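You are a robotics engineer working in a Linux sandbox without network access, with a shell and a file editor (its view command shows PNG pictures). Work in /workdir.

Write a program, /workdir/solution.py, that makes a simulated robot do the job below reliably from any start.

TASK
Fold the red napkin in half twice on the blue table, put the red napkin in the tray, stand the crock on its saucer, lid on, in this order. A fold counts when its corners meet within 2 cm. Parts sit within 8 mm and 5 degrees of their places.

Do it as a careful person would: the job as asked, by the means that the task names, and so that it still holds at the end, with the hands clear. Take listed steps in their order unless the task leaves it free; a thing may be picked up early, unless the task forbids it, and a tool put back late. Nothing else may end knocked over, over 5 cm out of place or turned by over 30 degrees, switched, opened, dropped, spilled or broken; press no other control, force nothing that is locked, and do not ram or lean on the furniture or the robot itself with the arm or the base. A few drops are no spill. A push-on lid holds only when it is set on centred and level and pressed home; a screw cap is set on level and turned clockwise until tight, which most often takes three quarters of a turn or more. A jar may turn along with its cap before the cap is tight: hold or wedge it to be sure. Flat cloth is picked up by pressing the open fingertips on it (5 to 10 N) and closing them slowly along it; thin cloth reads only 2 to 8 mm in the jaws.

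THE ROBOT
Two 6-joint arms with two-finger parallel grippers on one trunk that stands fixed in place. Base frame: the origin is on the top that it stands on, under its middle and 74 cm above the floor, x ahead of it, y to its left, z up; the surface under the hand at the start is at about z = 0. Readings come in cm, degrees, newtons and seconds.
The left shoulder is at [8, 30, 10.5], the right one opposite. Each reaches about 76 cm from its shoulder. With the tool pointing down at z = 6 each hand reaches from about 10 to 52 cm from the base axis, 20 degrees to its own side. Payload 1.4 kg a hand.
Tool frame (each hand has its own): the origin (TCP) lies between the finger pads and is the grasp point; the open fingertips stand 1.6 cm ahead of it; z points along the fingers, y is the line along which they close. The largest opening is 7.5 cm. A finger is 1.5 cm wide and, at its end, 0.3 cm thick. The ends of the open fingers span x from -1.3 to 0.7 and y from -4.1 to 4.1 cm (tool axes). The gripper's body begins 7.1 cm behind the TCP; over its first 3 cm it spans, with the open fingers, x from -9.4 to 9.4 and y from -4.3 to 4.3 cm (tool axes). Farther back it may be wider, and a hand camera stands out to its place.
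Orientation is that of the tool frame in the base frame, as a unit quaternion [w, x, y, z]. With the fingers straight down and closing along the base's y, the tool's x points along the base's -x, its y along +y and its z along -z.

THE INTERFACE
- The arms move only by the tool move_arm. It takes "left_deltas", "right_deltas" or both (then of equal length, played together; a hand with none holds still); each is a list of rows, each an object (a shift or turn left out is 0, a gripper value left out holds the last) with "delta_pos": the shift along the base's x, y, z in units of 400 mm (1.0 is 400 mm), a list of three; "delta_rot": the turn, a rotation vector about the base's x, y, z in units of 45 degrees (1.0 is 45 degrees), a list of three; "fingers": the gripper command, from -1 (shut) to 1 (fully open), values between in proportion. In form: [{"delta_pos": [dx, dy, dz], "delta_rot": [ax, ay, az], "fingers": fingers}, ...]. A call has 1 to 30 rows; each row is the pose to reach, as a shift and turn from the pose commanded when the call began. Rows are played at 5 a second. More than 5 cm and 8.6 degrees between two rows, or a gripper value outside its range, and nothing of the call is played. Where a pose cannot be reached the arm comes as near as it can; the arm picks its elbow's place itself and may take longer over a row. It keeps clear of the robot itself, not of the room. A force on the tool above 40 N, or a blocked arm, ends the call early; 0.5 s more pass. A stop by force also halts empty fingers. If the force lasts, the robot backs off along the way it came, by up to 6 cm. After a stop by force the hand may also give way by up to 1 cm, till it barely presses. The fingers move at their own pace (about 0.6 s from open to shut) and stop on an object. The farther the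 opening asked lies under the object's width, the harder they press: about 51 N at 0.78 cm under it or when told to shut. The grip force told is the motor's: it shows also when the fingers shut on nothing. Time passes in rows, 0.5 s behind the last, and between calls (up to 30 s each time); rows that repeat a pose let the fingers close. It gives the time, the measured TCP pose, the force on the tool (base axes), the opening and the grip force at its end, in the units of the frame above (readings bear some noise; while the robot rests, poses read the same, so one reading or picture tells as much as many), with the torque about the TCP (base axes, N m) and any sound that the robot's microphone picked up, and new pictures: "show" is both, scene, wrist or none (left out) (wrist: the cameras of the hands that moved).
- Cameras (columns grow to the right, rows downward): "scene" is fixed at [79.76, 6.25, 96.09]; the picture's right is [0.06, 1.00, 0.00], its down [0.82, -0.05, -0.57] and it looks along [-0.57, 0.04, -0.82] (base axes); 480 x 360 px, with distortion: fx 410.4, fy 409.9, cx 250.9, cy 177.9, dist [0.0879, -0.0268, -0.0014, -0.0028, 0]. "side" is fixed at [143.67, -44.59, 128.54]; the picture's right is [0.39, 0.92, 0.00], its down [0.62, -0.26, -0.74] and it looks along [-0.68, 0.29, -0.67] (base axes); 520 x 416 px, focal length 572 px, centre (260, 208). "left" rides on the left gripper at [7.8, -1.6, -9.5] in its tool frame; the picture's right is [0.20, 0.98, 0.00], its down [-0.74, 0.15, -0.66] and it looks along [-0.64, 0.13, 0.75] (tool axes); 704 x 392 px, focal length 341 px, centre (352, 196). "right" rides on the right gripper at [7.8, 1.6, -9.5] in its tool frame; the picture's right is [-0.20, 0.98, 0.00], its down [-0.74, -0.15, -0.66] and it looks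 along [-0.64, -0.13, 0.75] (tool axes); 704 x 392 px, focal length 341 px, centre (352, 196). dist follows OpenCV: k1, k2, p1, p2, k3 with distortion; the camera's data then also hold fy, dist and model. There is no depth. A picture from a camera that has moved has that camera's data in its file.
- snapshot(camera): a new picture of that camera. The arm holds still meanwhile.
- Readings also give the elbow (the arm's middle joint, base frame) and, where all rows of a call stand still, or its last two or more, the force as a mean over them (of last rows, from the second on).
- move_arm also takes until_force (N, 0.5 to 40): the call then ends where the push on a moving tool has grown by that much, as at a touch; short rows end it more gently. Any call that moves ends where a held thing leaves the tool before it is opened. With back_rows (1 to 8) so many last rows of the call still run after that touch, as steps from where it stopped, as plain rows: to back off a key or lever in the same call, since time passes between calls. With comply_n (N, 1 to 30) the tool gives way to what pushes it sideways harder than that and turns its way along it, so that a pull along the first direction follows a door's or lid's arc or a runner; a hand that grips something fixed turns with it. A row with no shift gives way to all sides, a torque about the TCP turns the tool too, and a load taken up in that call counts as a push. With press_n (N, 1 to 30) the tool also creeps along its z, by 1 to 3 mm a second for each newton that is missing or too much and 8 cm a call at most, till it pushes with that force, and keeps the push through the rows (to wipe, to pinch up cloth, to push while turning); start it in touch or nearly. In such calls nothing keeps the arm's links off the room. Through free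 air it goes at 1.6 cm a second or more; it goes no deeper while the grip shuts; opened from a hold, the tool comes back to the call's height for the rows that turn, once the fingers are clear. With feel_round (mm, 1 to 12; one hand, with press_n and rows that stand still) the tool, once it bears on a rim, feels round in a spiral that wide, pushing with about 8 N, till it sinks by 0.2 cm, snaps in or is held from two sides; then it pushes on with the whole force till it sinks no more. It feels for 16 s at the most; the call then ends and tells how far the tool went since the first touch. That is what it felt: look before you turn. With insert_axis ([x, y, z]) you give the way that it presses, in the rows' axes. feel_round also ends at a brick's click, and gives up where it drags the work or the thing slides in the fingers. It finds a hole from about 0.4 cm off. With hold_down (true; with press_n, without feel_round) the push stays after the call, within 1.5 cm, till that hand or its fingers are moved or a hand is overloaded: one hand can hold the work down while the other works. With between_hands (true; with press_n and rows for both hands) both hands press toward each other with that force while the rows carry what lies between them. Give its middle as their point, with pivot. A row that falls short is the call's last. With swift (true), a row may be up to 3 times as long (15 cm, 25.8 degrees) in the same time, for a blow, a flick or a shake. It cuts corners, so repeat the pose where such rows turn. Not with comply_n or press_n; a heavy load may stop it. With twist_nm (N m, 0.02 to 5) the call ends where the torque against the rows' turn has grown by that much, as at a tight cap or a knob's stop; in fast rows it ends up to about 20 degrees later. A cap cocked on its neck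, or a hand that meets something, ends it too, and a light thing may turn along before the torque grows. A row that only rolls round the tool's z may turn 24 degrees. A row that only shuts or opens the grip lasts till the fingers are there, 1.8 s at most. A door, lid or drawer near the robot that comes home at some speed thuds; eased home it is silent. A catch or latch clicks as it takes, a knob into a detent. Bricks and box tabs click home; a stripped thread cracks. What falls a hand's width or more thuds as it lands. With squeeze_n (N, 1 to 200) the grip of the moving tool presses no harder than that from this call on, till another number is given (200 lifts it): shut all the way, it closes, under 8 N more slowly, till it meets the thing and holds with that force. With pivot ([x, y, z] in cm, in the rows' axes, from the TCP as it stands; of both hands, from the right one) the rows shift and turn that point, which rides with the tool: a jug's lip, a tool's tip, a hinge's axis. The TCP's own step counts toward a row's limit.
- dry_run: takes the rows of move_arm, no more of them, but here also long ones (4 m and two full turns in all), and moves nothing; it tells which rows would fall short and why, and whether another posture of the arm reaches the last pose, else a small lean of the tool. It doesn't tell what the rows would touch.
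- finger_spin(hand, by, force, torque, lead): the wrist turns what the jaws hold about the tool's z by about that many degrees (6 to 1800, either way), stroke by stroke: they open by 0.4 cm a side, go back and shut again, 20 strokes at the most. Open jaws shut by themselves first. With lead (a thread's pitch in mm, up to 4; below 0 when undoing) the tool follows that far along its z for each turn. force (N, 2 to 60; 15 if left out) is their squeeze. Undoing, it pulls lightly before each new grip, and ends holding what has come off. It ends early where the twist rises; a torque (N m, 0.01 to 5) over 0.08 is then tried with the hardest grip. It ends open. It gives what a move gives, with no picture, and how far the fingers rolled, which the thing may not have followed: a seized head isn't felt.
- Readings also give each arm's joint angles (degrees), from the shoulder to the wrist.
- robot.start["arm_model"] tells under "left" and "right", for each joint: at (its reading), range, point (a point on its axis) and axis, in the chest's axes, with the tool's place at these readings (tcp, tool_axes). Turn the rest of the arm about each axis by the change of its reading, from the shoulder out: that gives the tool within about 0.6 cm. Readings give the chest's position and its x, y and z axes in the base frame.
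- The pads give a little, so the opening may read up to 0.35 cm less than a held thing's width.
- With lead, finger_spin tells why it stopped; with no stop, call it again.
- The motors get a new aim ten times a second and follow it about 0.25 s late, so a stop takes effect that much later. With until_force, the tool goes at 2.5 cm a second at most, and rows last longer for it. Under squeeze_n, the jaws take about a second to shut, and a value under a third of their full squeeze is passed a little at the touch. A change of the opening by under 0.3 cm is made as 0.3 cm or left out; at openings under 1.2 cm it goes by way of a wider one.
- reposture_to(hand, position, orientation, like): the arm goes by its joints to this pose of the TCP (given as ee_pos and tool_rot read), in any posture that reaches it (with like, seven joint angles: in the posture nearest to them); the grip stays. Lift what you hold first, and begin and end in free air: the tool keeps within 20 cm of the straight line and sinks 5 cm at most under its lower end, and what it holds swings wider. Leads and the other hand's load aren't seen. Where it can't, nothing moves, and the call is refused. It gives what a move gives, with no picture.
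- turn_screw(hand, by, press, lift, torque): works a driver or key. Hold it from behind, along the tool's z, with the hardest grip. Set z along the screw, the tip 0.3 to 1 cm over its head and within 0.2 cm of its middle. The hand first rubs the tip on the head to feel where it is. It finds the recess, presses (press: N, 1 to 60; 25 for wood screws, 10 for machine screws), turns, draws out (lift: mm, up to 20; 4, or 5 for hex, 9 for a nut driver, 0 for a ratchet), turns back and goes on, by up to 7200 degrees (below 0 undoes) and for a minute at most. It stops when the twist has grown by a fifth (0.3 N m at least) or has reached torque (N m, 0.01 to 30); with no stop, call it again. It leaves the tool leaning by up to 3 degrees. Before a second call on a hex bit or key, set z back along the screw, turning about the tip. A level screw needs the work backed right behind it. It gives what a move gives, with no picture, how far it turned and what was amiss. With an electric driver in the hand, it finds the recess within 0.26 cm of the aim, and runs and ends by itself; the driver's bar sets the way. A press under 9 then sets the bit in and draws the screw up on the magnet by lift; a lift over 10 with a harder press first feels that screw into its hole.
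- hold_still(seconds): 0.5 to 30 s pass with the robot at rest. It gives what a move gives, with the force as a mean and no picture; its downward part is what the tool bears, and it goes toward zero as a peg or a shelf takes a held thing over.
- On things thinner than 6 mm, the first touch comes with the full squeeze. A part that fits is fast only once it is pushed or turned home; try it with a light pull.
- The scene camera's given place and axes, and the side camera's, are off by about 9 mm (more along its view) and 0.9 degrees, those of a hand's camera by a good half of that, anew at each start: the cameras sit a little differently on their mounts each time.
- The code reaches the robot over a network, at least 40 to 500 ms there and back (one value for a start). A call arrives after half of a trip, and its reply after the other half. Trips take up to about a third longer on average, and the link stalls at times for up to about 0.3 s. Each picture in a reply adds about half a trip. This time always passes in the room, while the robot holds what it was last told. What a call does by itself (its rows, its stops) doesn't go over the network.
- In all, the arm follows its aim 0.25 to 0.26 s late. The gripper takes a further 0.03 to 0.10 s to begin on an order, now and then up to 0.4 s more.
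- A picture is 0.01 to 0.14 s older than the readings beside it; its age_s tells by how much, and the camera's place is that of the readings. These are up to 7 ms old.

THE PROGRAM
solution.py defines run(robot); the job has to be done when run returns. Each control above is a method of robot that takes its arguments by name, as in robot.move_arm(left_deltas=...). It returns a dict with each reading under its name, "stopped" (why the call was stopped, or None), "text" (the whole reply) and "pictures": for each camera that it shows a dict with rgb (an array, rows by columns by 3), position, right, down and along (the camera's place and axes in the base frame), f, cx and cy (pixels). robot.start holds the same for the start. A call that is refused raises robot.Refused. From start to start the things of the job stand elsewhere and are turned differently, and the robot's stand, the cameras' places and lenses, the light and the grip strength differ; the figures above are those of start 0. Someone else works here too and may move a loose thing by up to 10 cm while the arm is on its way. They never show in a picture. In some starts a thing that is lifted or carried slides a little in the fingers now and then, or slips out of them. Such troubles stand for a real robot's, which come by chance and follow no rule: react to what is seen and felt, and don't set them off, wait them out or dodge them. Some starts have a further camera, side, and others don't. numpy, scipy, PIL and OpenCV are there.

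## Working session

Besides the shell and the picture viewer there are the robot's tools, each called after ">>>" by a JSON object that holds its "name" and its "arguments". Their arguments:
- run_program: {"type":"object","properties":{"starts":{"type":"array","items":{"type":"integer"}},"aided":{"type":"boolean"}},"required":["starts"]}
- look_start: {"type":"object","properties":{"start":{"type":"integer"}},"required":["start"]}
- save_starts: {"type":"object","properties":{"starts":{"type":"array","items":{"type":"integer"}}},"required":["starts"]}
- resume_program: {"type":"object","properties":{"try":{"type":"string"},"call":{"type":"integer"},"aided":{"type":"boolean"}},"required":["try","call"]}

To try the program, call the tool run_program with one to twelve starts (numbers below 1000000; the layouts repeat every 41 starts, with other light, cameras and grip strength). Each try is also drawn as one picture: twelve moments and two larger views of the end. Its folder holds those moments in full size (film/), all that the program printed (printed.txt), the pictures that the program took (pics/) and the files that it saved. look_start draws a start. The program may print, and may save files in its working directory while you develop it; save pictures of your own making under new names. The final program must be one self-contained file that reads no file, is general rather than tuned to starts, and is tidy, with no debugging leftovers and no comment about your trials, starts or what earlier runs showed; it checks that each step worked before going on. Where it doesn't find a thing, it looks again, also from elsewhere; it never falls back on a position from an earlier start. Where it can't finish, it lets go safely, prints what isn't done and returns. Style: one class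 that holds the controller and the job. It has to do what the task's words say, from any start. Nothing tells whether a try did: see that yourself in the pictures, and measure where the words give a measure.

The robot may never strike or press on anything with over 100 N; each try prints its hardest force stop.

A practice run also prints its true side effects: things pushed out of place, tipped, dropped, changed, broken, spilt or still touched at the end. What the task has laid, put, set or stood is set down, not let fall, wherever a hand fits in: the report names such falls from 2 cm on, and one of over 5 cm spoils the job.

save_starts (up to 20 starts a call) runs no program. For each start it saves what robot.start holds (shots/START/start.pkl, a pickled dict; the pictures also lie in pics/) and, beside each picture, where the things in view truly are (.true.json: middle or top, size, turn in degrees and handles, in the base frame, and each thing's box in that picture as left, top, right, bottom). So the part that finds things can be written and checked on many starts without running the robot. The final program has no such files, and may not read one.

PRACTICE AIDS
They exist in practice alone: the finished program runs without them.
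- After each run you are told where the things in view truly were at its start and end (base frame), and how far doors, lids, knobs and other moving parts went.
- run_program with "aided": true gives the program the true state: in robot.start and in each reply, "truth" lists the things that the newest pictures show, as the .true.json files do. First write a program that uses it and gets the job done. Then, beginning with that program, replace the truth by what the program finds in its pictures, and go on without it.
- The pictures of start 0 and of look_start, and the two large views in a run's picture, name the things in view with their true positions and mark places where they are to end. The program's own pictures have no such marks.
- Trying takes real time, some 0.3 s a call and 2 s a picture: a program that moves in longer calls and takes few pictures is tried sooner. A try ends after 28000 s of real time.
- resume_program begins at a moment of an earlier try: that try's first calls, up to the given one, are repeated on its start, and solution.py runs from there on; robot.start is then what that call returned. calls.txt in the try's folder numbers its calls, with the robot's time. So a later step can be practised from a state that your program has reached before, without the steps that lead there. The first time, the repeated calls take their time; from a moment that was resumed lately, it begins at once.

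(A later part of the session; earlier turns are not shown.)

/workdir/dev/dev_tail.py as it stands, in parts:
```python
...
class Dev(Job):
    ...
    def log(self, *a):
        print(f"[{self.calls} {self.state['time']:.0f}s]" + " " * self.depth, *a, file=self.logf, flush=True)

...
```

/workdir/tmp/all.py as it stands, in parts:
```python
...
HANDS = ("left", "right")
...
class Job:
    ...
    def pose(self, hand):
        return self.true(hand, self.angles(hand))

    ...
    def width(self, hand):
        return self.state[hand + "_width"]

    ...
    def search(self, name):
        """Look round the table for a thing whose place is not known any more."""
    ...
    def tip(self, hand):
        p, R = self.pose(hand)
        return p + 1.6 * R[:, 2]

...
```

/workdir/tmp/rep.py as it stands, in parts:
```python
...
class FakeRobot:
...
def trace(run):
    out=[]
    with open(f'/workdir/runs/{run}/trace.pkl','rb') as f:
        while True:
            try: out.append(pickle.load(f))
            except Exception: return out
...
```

```bash
cd /workdir; cat > tmp/f3.py <<'E'
import re,sys,glob,numpy as np
np.set_printoptions(precision=1,suppress=True,linewidth=200,sign=' ')
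for run in sys.argv[1:]:
  for f in sorted(glob.glob(f'/workdir/runs/{run}_*/log.txt')):
    L=open(f).read().split('\n'); naps=[]; before=None
    for l in L:
        m=re.search(r'nap (\w*) (\[\[.*\]\])',l)
        if m: naps.append((m.group(1),np.array(eval(m.group(2)))))
        m=re.search(r'map area \d+ box (\[\[.*\]\]) sides',l)
        if m: box=np.array(eval(m.group(1)))
        m=re.search(r'pinch (\w+) \[(.*?)\] .* op ([\d.]+) y (\[.*?\]) .* w ([\d.]+) corner',l)
        if m: before=naps[-1][1]; bb=box; pt=np.array(eval(m.group(2))); info=f"op {m.group(3)} w {m.group(5)}"
        if 'FOLD2' in l:
            C=naps[-1][1]; d=np.linalg.norm(before[:,:2]-pt,axis=1); mv,st=np.argsort(d)[:2],np.argsort(d)[2:]
            w=before[st,:2].mean(0)-before[mv,:2].mean(0); w/=np.linalg.norm(w); n=np.array([w[1],-w[0]]); n*=np.sign(n@(before[:,:2].mean(0)-bb.mean(0)))
            A=np.array([w,n]).T; near=lambda p:bb[np.linalg.norm(bb-p,axis=1).argmin()]
            s0,e0=near(before[mv,:2].mean(0)),near(before[st,:2].mean(0))
            F=lambda P,o,s=1:' '.join(f"{s*a:4.1f},{b:4.1f}" for a,b in (P[:,:2]-o)@A)
            print(f[14:-8].replace('_start',':'),info,'| mv0',F(before[mv],s0,-1),'| mv1',F(C[mv],e0),'| st0',F(before[st],e0),'| st1',F(C[st],e0),'z',C[mv,2],C[st,2])
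E
python tmp/f3.py 016 017 018
```

```text
016:0 op 6.0 w 0.35 | mv0 -1.8,-5.2 -0.6,-0.1 | mv1 -4.3,-3.2 -1.5, 0.6 | st0 -0.2,-3.2  0.4, 0.1 | st1 -1.8,-3.1 -1.4, 0.3 z [ 1.2  0.3] [ 0.1  0.1]
016:216 op 6.0 w 0.4 | mv0 -0.2,-2.8 -0.5,-0.5 | mv1 -4.1,-0.7 -1.7,-0.6 | st0 -0.3,-0.9 -0.0,-0.9 | st1 -1.9,-0.7 -1.6,-0.7 z [ 2.3  1.3] [ 0.2  0.1]
016:259 op 6.0 w 0.31 | mv0  0.4,-4.1 -0.8,-0.6 | mv1 -3.8,-4.8 -0.8,-1.5 | st0 -1.2,-1.9 -0.1, 0.1 | st1 -2.3,-1.8 -1.4, 0.1 z [ 2.5  1.1] [ 0.2  0.5]
016:329 op 6.0 w 0.27 | mv0 -0.7,-4.1 -0.9,-3.4 | mv1 -3.8,-6.7 -3.2,-8.2 | st0 -1.2,-6.6  0.2,-1.7 | st1 -2.9,-6.4 -1.6,-1.9 z [ 2.6  2.2] [ 0.1  0.1]
016:43 op 6.0 w 0.25 | mv0 -0.8,-2.4 -3.3, 0.6 | mv1 -1.1,-2.6 -4.7, 0.5 | st0 -2.1, 0.5  0.1,-1.8 | st1 -5.2, 0.8 -2.2,-1.8 z [ 1.1  0.5] [ 0.1  0.1]
016:85 op 6.0 w 0.19 | mv0 -4.0,-1.8 -0.6,-0.2 | mv1 -5.4,-4.2 -0.2,-2.1 | st0 -2.8,-0.4 -0.6,-3.9 | st1 -5.0,-0.5 -2.5,-4.2 z [ 1.5  1.1] [ 0.9  0.1]
017:492 op 6.0 w 0.3 | mv0 -0.7,-0.1 -1.4, 0.3 | mv1 -3.7,-1.9 -2.9, 0.1 | st0 -0.4,-1.0  0.3,-1.2 | st1 -2.6,-0.5 -2.2,-0.9 z [ 0.9  1. ] [ 0.3  0.1]
017:577 op 6.0 w 0.38 | mv0  0.2,-0.2 -0.4,-0.1 | mv1 -1.1,-0.5 -1.1,-0.4 | st0 -0.8, 0.0 -0.2,-0.6 | st1 -2.2,-0.6 -1.7,-1.3 z [ 0.8  0.7] [ 0.1  0.1]
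017:657 op 6.0 w 0.35 | mv0 -0.1,-0.7 -0.1,-0.0 | mv1 -1.4,-0.6 -1.9,-0.7 | st0 -1.2,-0.9 -0.4, 0.3 | st1 -2.9,-0.9 -1.8, 0.4 z [ 0.6  0.7] [ 0.2  0.1]
017:708 op 6.0 w 0.22 | mv0 -0.2,-0.5 -0.9, 0.6 | mv1 -5.4,-3.7 -4.1,-1.7 | st0 -0.9, 0.3  0.5,-1.4 | st1 -2.7, 0.6 -1.3,-1.0 z [ 2.3  2. ] [ 0.1  0.9]
017:827 op 6.0 w 0.16 | mv0 -1.0,-0.6 -0.3,-0.5 | mv1 -1.7,-1.6 -17.4, 1.6 | st0  0.4,-1.7  0.1, 0.3 | st1 -0.2,-0.2 -0.7, 1.7 z [ 0.3  0.8] [ 0.1  0.1]
017:888 op 6.0 w 0.42 | mv0 -0.4,-0.4 -0.6,-0.2 | mv1 -2.0,-0.2 -1.4, 0.0 | st0 -1.1,-0.8 -0.2,-0.2 | st1 -1.5,-0.1 -1.5,-0.0 z [ 1.8  0.9] [ 0.4  0.3]
017:931 op 6.0 w 0.22 | mv0 -0.6,-2.3 -1.5,-0.1 | mv1 -2.8,-3.7 -0.3,-1.3 | st0 -1.3, 0.4 -0.4,-0.3 | st1 -3.1,-0.1 -2.5,-0.7 z [ 1.5  1. ] [ 0.1  0.4]
018:206 op 6.0 w 0.3 | mv0 -0.5,-1.1 -0.0,-0.1 | mv1 -0.7,-1.4 -4.0,-1.2 | st0 -0.6,-1.4 -0.4,-0.0 | st1 -0.4,-1.8 -0.7,-0.1 z [ 0.7  0.3] [ 0.3  0.2]
018:345 op 6.0 w 0.28 | mv0 -0.3, 0.1 -0.0, 0.2 | mv1 -0.2,-0.4 -1.5,-0.8 | st0 -0.4,-1.1 -0.0, 0.7 | st1 -0.3,-1.4 -0.2, 0.2 z [ 0.5  1.4] [ 0.6  0.1]
018:372 op 6.0 w 0.42 | mv0 -1.3,-2.2  0.3, 0.3 | mv1 -0.3,-2.6 -0.3,-0.7 | st0 -0.5, 0.6 -0.1,-0.1 | st1 -0.8, 0.1 -0.5,-0.6 z [ 0.8  0.3] [ 0.1  0.2]
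018:439 op 6.0 w 0.82 | mv0 -0.1,-0.2 -0.2, 0.1 | mv1 -0.6, 0.3 -8.5,-8.9 | st0 -0.6,-1.7 -0.3,-0.1 | st1 -0.7,-0.7 -1.0, 0.3 z [ 0.7  0.3] [ 0.7  0.2]
018:439 op 6.0 w 0.42 | mv0 -1.1,-1.1 -0.6,-0.5 | mv1 -0.6,-0.8 -1.2,-0.0 | st0 -1.6,-3.0 -0.3,-0.0 | st1 -1.8,-3.2 -0.7, 0.3 z [ 0.7  0.4] [ 0.3  0.1]
018:494 op 6.0 w 0.4 | mv0 -0.6,-1.7 -0.0,-0.3 | mv1 -0.2,-2.2 -1.0,-0.7 | st0 -1.4,-2.4 -1.1,-0.3 | st1 -0.4,-1.2 -0.1,-0.7 z [ 0.8  1.8] [ 1.3  0.1]
018:540 op 6.0 w 0.39 | mv0 -0.7,-1.8 -0.4,-0.3 | mv1 -0.9,-2.9 -1.4,-1.5 | st0 -1.8,-3.5 -0.0,-0.3 | st1 -2.5,-4.0 -0.5,-0.6 z [ 1.4  0.2] [ 0.2  0.1]
```

```bash
cd /workdir; cat > tmp/f4.py <<'E'
import sys
exec(open('/workdir/tmp/rep.py').read())
np.set_printoptions(precision=1,suppress=True,linewidth=200)
for s in (1038,1129,1218,1263,864,952,1174,1272):
    T=trace(f'023_start{s}'); E=[t for t in T if t[0]=='ev']; a=[e[1] for e in E if e[2]=='pinch'][0]; b=[e[1] for e in E if e[2]=='pinched'][0]
    v=[t for t in T if t[0]=='view'][-1]; j=Job(FakeRobot(v[4])); j.errors=v[5]
    M=[t for t in T if t[0]=='move' and a<t[1]<=b]
    for h in HANDS:
        out=[]
        for t in M[-5:]:
            j.state=t[3]; p,R=j.pose(h); y=R[:,1]*np.sign(R[0,1]); tip=j.tip(h)
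            out.append(f"x{tip[0]:5.1f} z{tip[2]:4.1f} tilt{math.degrees(y[2]):5.1f} F{t[3][h+'_force'][2]:3.0f} w{j.width(h):3.1f}")
        print(s,h[0],' | '.join(out))
E
timeout 200 python tmp/f4.py
```

```text
1038 l x 39.6 z 3.2 tilt -0.1 F  3 w6.0 | x 39.6 z 2.6 tilt -0.9 F  1 w6.0 | x 39.8 z 0.1 tilt -0.4 F 10 w6.0 | x 39.6 z 0.1 tilt  0.2 F 10 w0.8 | x 39.5 z 1.2 tilt -0.8 F -3 w0.2
1038 r x 38.8 z 2.8 tilt -0.6 F  3 w6.0 | x 39.0 z 2.6 tilt -0.5 F -0 w6.0 | x 39.2 z 0.3 tilt  0.1 F 10 w6.0 | x 39.2 z 0.3 tilt  0.7 F  7 w1.0 | x 39.1 z 2.0 tilt  0.2 F -2 w1.0
1129 l x 31.9 z 2.6 tilt -0.6 F  2 w6.0 | x 31.9 z 2.6 tilt -0.6 F  2 w6.0 | x 32.0 z 0.1 tilt -0.4 F 10 w6.0 | x 31.8 z 0.0 tilt  0.0 F 11 w0.2 | x 31.6 z 1.6 tilt -0.4 F -2 w0.2
1129 r x 32.2 z 2.4 tilt -0.8 F  0 w6.0 | x 32.2 z 2.4 tilt -1.0 F -0 w6.0 | x 32.5 z 0.4 tilt -0.0 F  8 w6.0 | x 32.5 z 0.3 tilt  0.4 F  8 w0.2 | x 32.1 z 1.6 tilt -0.9 F -5 w0.2
1218 l x 33.7 z 3.3 tilt  0.4 F  3 w6.0 | x 33.5 z 2.6 tilt -0.5 F  4 w6.0 | x 33.5 z 0.3 tilt -0.2 F 13 w6.0 | x 33.7 z 0.3 tilt  0.4 F 10 w0.2 | x 33.1 z 1.2 tilt -1.2 F -5 w0.2
1218 r x 33.4 z 3.0 tilt  0.3 F  3 w6.0 | x 33.2 z 2.6 tilt -0.9 F  2 w6.0 | x 33.3 z 0.1 tilt -0.2 F 10 w6.0 | x 33.4 z 0.1 tilt  0.3 F 11 w0.2 | x 32.8 z 1.7 tilt -1.1 F -2 w0.2
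1263 l x 31.4 z 2.4 tilt -1.3 F  1 w4.5 | x 31.6 z 2.4 tilt -1.1 F -1 w4.5 | x 32.0 z 0.2 tilt  0.2 F  8 w4.5 | x 32.0 z 0.1 tilt  0.2 F  8 w0.5 | x 31.8 z 2.1 tilt -0.1 F -3 w0.2
1263 r x 35.2 z 2.5 tilt -0.8 F  2 w4.4 | x 35.2 z 2.5 tilt -0.7 F -0 w4.4 | x 35.3 z 0.4 tilt  0.3 F 11 w4.4 | x 35.1 z 0.4 tilt  0.4 F 10 w0.2 | x 34.8 z 1.5 tilt -0.7 F -2 w0.2
864 l x 32.4 z 2.5 tilt -0.4 F  2 w6.0 | x 32.3 z 2.3 tilt -1.0 F  0 w6.0 | x 32.3 z 0.1 tilt -0.5 F  9 w6.0 | x 32.4 z 0.2 tilt  0.3 F 10 w0.2 | x 32.2 z 2.0 tilt -0.1 F -2 w0.2
864 r x 30.8 z 2.5 tilt -0.3 F  2 w6.0 | x 30.8 z 2.3 tilt -0.7 F -1 w6.0 | x 31.0 z 0.3 tilt -0.2 F 10 w6.0 | x 31.1 z 0.3 tilt  0.4 F  8 w0.2 | x 30.5 z 1.6 tilt -1.1 F -3 w0.2
952 l x 37.9 z 2.4 tilt -0.7 F  2 w6.0 | x 38.0 z 2.5 tilt -0.8 F  1 w6.0 | x 38.1 z 0.2 tilt -0.2 F  8 w6.0 | x 37.9 z 0.1 tilt -0.2 F  8 w0.2 | x 37.7 z 1.6 tilt -1.1 F -4 w0.2
952 r x 36.8 z 2.4 tilt -1.0 F  1 w6.0 | x 36.9 z 2.4 tilt -0.9 F -0 w6.0 | x 37.5 z 0.2 tilt -0.0 F 10 w6.0 | x 37.2 z 0.2 tilt  0.2 F  7 w0.2 | x 37.0 z 2.0 tilt -0.0 F -3 w0.2
1174 l x 38.4 z 2.5 tilt -1.0 F -0 w4.6 | x 38.8 z 0.1 tilt  0.2 F  7 w4.6 | x 38.7 z 0.1 tilt  0.3 F 11 w4.6 | x 38.8 z 0.0 tilt  0.8 F  9 w0.0 | x 38.3 z 1.8 tilt -0.4 F -4 w0.0
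1174 r x 36.2 z 2.6 tilt -0.5 F  2 w4.6 | x 36.5 z 0.3 tilt  0.2 F 11 w4.6 | x 36.5 z 0.3 tilt  0.2 F 11 w4.6 | x 36.7 z 0.3 tilt  1.3 F 11 w0.2 | x 36.2 z 1.1 tilt -0.4 F -4 w0.2
1272 l x 33.0 z 2.5 tilt -0.7 F -1 w6.0 | x 33.1 z 2.5 tilt -0.2 F  1 w6.0 | x 33.1 z 0.9 tilt  0.6 F  9 w6.0 | x 33.1 z 1.0 tilt  1.1 F  6 w0.0 | x 33.1 z 3.0 tilt  0.9 F -4 w0.0
1272 r x 37.2 z 2.5 tilt -1.1 F  2 w6.0 | x 37.2 z 2.5 tilt -0.8 F  1 w6.0 | x 37.4 z 0.2 tilt -0.3 F 10 w6.0 | x 37.1 z 0.2 tilt  0.1 F  6 w0.2 | x 36.9 z 1.5 tilt -0.1 F -4 w0.2
```

```bash
cd /workdir; ls dev; wc -l dev/p*.py; cat dev/p6_fold.py
```

```text
a_core.py
b_exp.py
build.sh
dev_tail.py
main.py
p1_geom.py
p2_vision.py
p3_cloth.py
p4_base.py
p5_spread.py
p6_fold.py
p7_crock.py
p8_job.py
res.py
x1.py
x10.py
x11.py
x12.py
x13.py
x14.py
x15.py
x2.py
x3.py
x4.py
x5.py
x6.py
x7.py
x8.py
x9.py
xh.py
  132 dev/p1_geom.py
  245 dev/p2_vision.py
  131 dev/p3_cloth.py
  409 dev/p4_base.py
  449 dev/p5_spread.py
  155 dev/p6_fold.py
  155 dev/p7_crock.py
   36 dev/p8_job.py
 1712 total

    # ------------------------------------------------------------ folding

    OPENING, WIDE, LEAN, LOW, EDGE, TILT, CORNER = 4.0, 6.0, 55, 2.0, 4.0, 50, 2

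    def landing(self, end, way, R, length):
        """Fingertip poses, leaning more and more from the turn R, that lay a length of hanging cloth along a way to an end."""
        way, end = vec(*way, 0), vec(*end, self.level(end))
        stops = ((length + 6.5, length + 3.5, 0), (0.6 * length + 2, 0.5 * length, 0.6), (0.3 * length + 1, 0.25 * length + 0.8, 0.9), (0, self.LOW, 1))
        return [(end - back * way + z * UP, turn(np.cross(UP, way), share * self.LEAN) @ R) for back, z, share in stops]

    def strain(self, landings):
        """By how many degrees the arms must turn the tools away from these fingertip poses; much more if they are barred."""
        total = 0
        for stop in list(zip(*landings.values()))[::3]:
            arms = {h: body(h, REST[h]) for h in HANDS}
            for hand, (p, R) in zip(landings, stop):
                q = self.posture(hand, p - 1.6 * R[:, 2], R)
                if q is None:
                    return 999
                arms[hand] = body(hand, q)
                total += np.linalg.norm(rotvec(self.true(hand, q)[1] @ R.T)) + 40 * max(0, 1.5 - gap(arms[hand][6:], self.crockery()))
            total += 20 * max(0, APART - gap(*arms.values()))
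        return total

    def lay(self, landings):
        """Lift the napkin till it hangs, lay it down through these poses and let it go."""
        self.carry({h: [(vec(*self.tip(h)[:2], stops[0][0][2] + 3), self.pose(h)[1]), (stops[0][0] + 3 * UP, stops[0][1])]
                    for h, stops in landings.items()}, step=3.0, rest=3)
        self.carry(landings, step=2.2)
        self.release(list(landings))

    def release(self, hands):
        self.let_go(hands, 3.0)

    def folded(self, middle, ahead, length, height):
        """The outline and the corners of the folded napkin."""
        shape = self.map_napkin(HANDS, ring(middle, 0.4 * length + 4, height), sharp=6.0)
        return shape, corners(shape, ahead)

    def check(self, shape, box, length):
        if np.abs(sides(box) - (SIDE / 2, length, SIDE / 2, length)).max() > 1.3 or ragged(shape.rim, box) > 1.0:
            raise Unfinished("the napkin's corners do not meet")

    def halving_grips(self, box):
        """Grips with both fingers on the cloth at the two ends of the flat napkin's middle line; or None."""
        def grip(hand, other):
            R = self.stance(hand, points[hand], across, self.WIDE, other, askew=0, slant=15 * unit(box.mean(0) - points[hand]))
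            return None if R is None else Grip(points[hand], R, np.zeros(2))
        ends = np.array([box[0] + box[1], box[2] + box[3]]) / 2
        along, across = square_to(ends, box[0] - box[1])
        points = dict(zip(HANDS, ends + np.outer((-2.4, 2.4), along)))
        return self.both(grip)

    def second_fold(self, boxes, costs):
        """The best way to fold the doubled napkin in one of these places: which, the hand, its grip, and the corners of both ends."""
        def awkward(hand, point):
            return max(0, abs(np.linalg.norm(point - BASE[hand]) - 35) - 8)
        options = []
        for n, box in enumerate(boxes):
            room = min(self.clearance(border(box)).min(), self.margin(box) + 1)
            crossing = box[list(NEAR)].mean(0)
            cost = costs[n] + 3 * max(0, 3.5 - room) + 9 * max(0, 0.5 - room) + awkward(self.bearer(crossing), crossing)
            for ks in ([0, 1, 3, 2], [3, 2, 0, 1]):
                ends = box[ks].reshape(2, 2, 2).mean(1)
                options += [(cost + awkward(h, ends[0]) + awkward(h, ends[1]), n, h, ks) for h in HANDS]
        for _, n, hand, ks in sorted(options)[:60]:
            start, end = boxes[n][ks].reshape(2, 2, 2)
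            way, rested = square_to(start, end[0] - start[0])[1], REST[OTHER[hand]]
            grip = self.edge_grip(hand, start.mean(0), way, self.EDGE, 2, other=rested, askew=10)
            if grip and self.stance(hand, end.mean(0) - 4 * way, way, 3.0, rested, askew=10) is not None:
                return n, hand, grip, start, end
        raise Unfinished("the doubled napkin is out of reach")

    def fold_once(self, grips):
        """Lift the flat napkin by its middle line, so that its halves hang together, and lay it down; its corners then."""
        line, ahead = grips["left"].point - grips["right"].point, self.axes[:2, 0]
        span, spin = np.linalg.norm(line) + 0.6, turn(UP, heading(self.axes[:, 1]) - heading(line))
        places = [(u, v) for u in range(-13, 3, 3) for v in range(-6, 7, 3)]
        boxes = [np.array([self.at(u + a, v + b * SIDE / 2, 0, "left")[:2] for a, b in ((13, 1), (-2.7, 1), (-2.7, -1), (13, -1))])
                 for u, v in places]
        landings = [{h: self.landing(self.at(u, v + side * span / 2, 0, "left")[:2], -ahead, spin @ grips[h].turn, 13)
                     for h, side in zip(HANDS, (1, -1))} for u, v in places]
        n = self.second_fold(boxes, [self.strain(stops) / 5 for stops in landings])[0]
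        self.pinch(grips, self.WIDE, within=0.15)
        if min(map(self.width, HANDS)) <= 0.11:
            raise Unfinished("the napkin could not be pinched")
        self.lay(landings[n])
        shape, box = self.folded(boxes[n].mean(0), ahead, SIDE, 0.6)
        self.check(shape, box, SIDE)
        return box

    def carry_over(self, hand, spot, start, end):
        """Carry the side between the corners start, pinched at a spot, over to that between the corners end."""
        way = square_to(start + end, end.mean(0) - start.mean(0))[1]
        goal = end[0] + square_to(start, way) @ (spot - start[0]) * (1, -1) @ square_to(end, way) - 0.1 * way
        axis, half = np.cross(UP, vec(*way, 0)), np.linalg.norm(goal - spot) / 2
        x = axis * np.sign(self.pose(hand)[1][:, 0] @ axis)
        stops = [(vec(*(spot + s * (goal - spot)), max(z * half, 2.3)), aligned(x, turn(axis, self.TILT * s) @ -UP))
                 for s, z in ((0.2, 0.45), (0.5, 0.9), (0.75, 0.52), (0.9, 0.25), (1, 0))]
        self.carry({hand: stops}, step=2.2)
        R = self.true(hand, self.aimed(hand))[1]
        self.settle({hand: (stops[-1][0] - 1.6 * R[:, 2], R)}, tries=2)
        self.release([hand])

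    def fold_again(self, box):
        """Carry one end of the doubled napkin over to the other; its corners then, the open one first."""
        for _ in range(3):
            _, hand, grip, start, end = self.second_fold([box], [0])
            self.rest(OTHER[hand])
            spot = self.pinch({hand: grip}, self.EDGE, within=0.15)[hand][:2]
            if 0.33 < self.width(hand) < 0.6:
                break
            self.let_go([hand])
            box = self.folded(box.mean(0), box[0] - box[1], SIDE, 0.6)[1]
        else:
            raise Unfinished("the doubled napkin could not be pinched")
        self.carry_over(hand, spot, start, end)
        return self.quartered(end.mean(0) - SIDE / 4 * grip.way, end[0], 1.0)

    def quartered(self, middle, corner, height):
        """Check the twice folded napkin; its corners, the open one first."""
        shape, box = self.folded(middle, corner - middle, SIDE / 2, height)
        box = np.roll(box, -np.linalg.norm(box - corner, axis=1).argmin(), 0)
        self.loose = box[0]
        self.check(shape, box, SIDE / 2)
        return box

    def bearer(self, point):
        """The hand that best reaches both a point and the tray."""
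        return min(HANDS, key=lambda h: max(np.linalg.norm(point - BASE[h]) + 4, np.linalg.norm(self.places["tray"][:2] - BASE[h])))

    def to_tray(self, box):
        """Take the quartered napkin by the corner where its folds cross and lay it in the middle of the tray."""
        hand = self.bearer(box[2])
        self.rest(OTHER[hand])
        self.locate("tray", hand)
        tray, k = self.places["tray"], self.CORNER
        grip = self.edge_grip(hand, box[k] + 0.5 * diagonal(box, k), diagonal(box, k), 5.0, 3, other=REST[OTHER[hand]], askew=20)
        if grip is None:
            raise Unfinished("the folded napkin is out of reach")
        options = []
        for way in (turn(UP, tray[2] + 45 + 90 * n)[:2, 0] for n in range(4)):
            spin = wrap(heading(way) - heading(-grip.way))
            stops = self.landing(tray[:2] + 7.5 * way, way, turn(UP, spin) @ grip.turn, 18.5)
            options.append((self.strain({hand: stops}) + abs(spin) / 5, len(options), stops, way))
        _, _, stops, way = min(options)
        self.pinch({hand: grip}, 5.0)
        if self.width(hand) <= 0.11:
            raise Unfinished("the folded napkin could not be pinched")
        self.lay({hand: stops})
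        box = self.quartered(tray[:2], tray[:2] + (11, 0, -11)[k] * way, 1.6)
        if distance_to("tray", tray, box).max() > -0.6:
            raise Unfinished("the napkin did not get into the tray")
        return box
```

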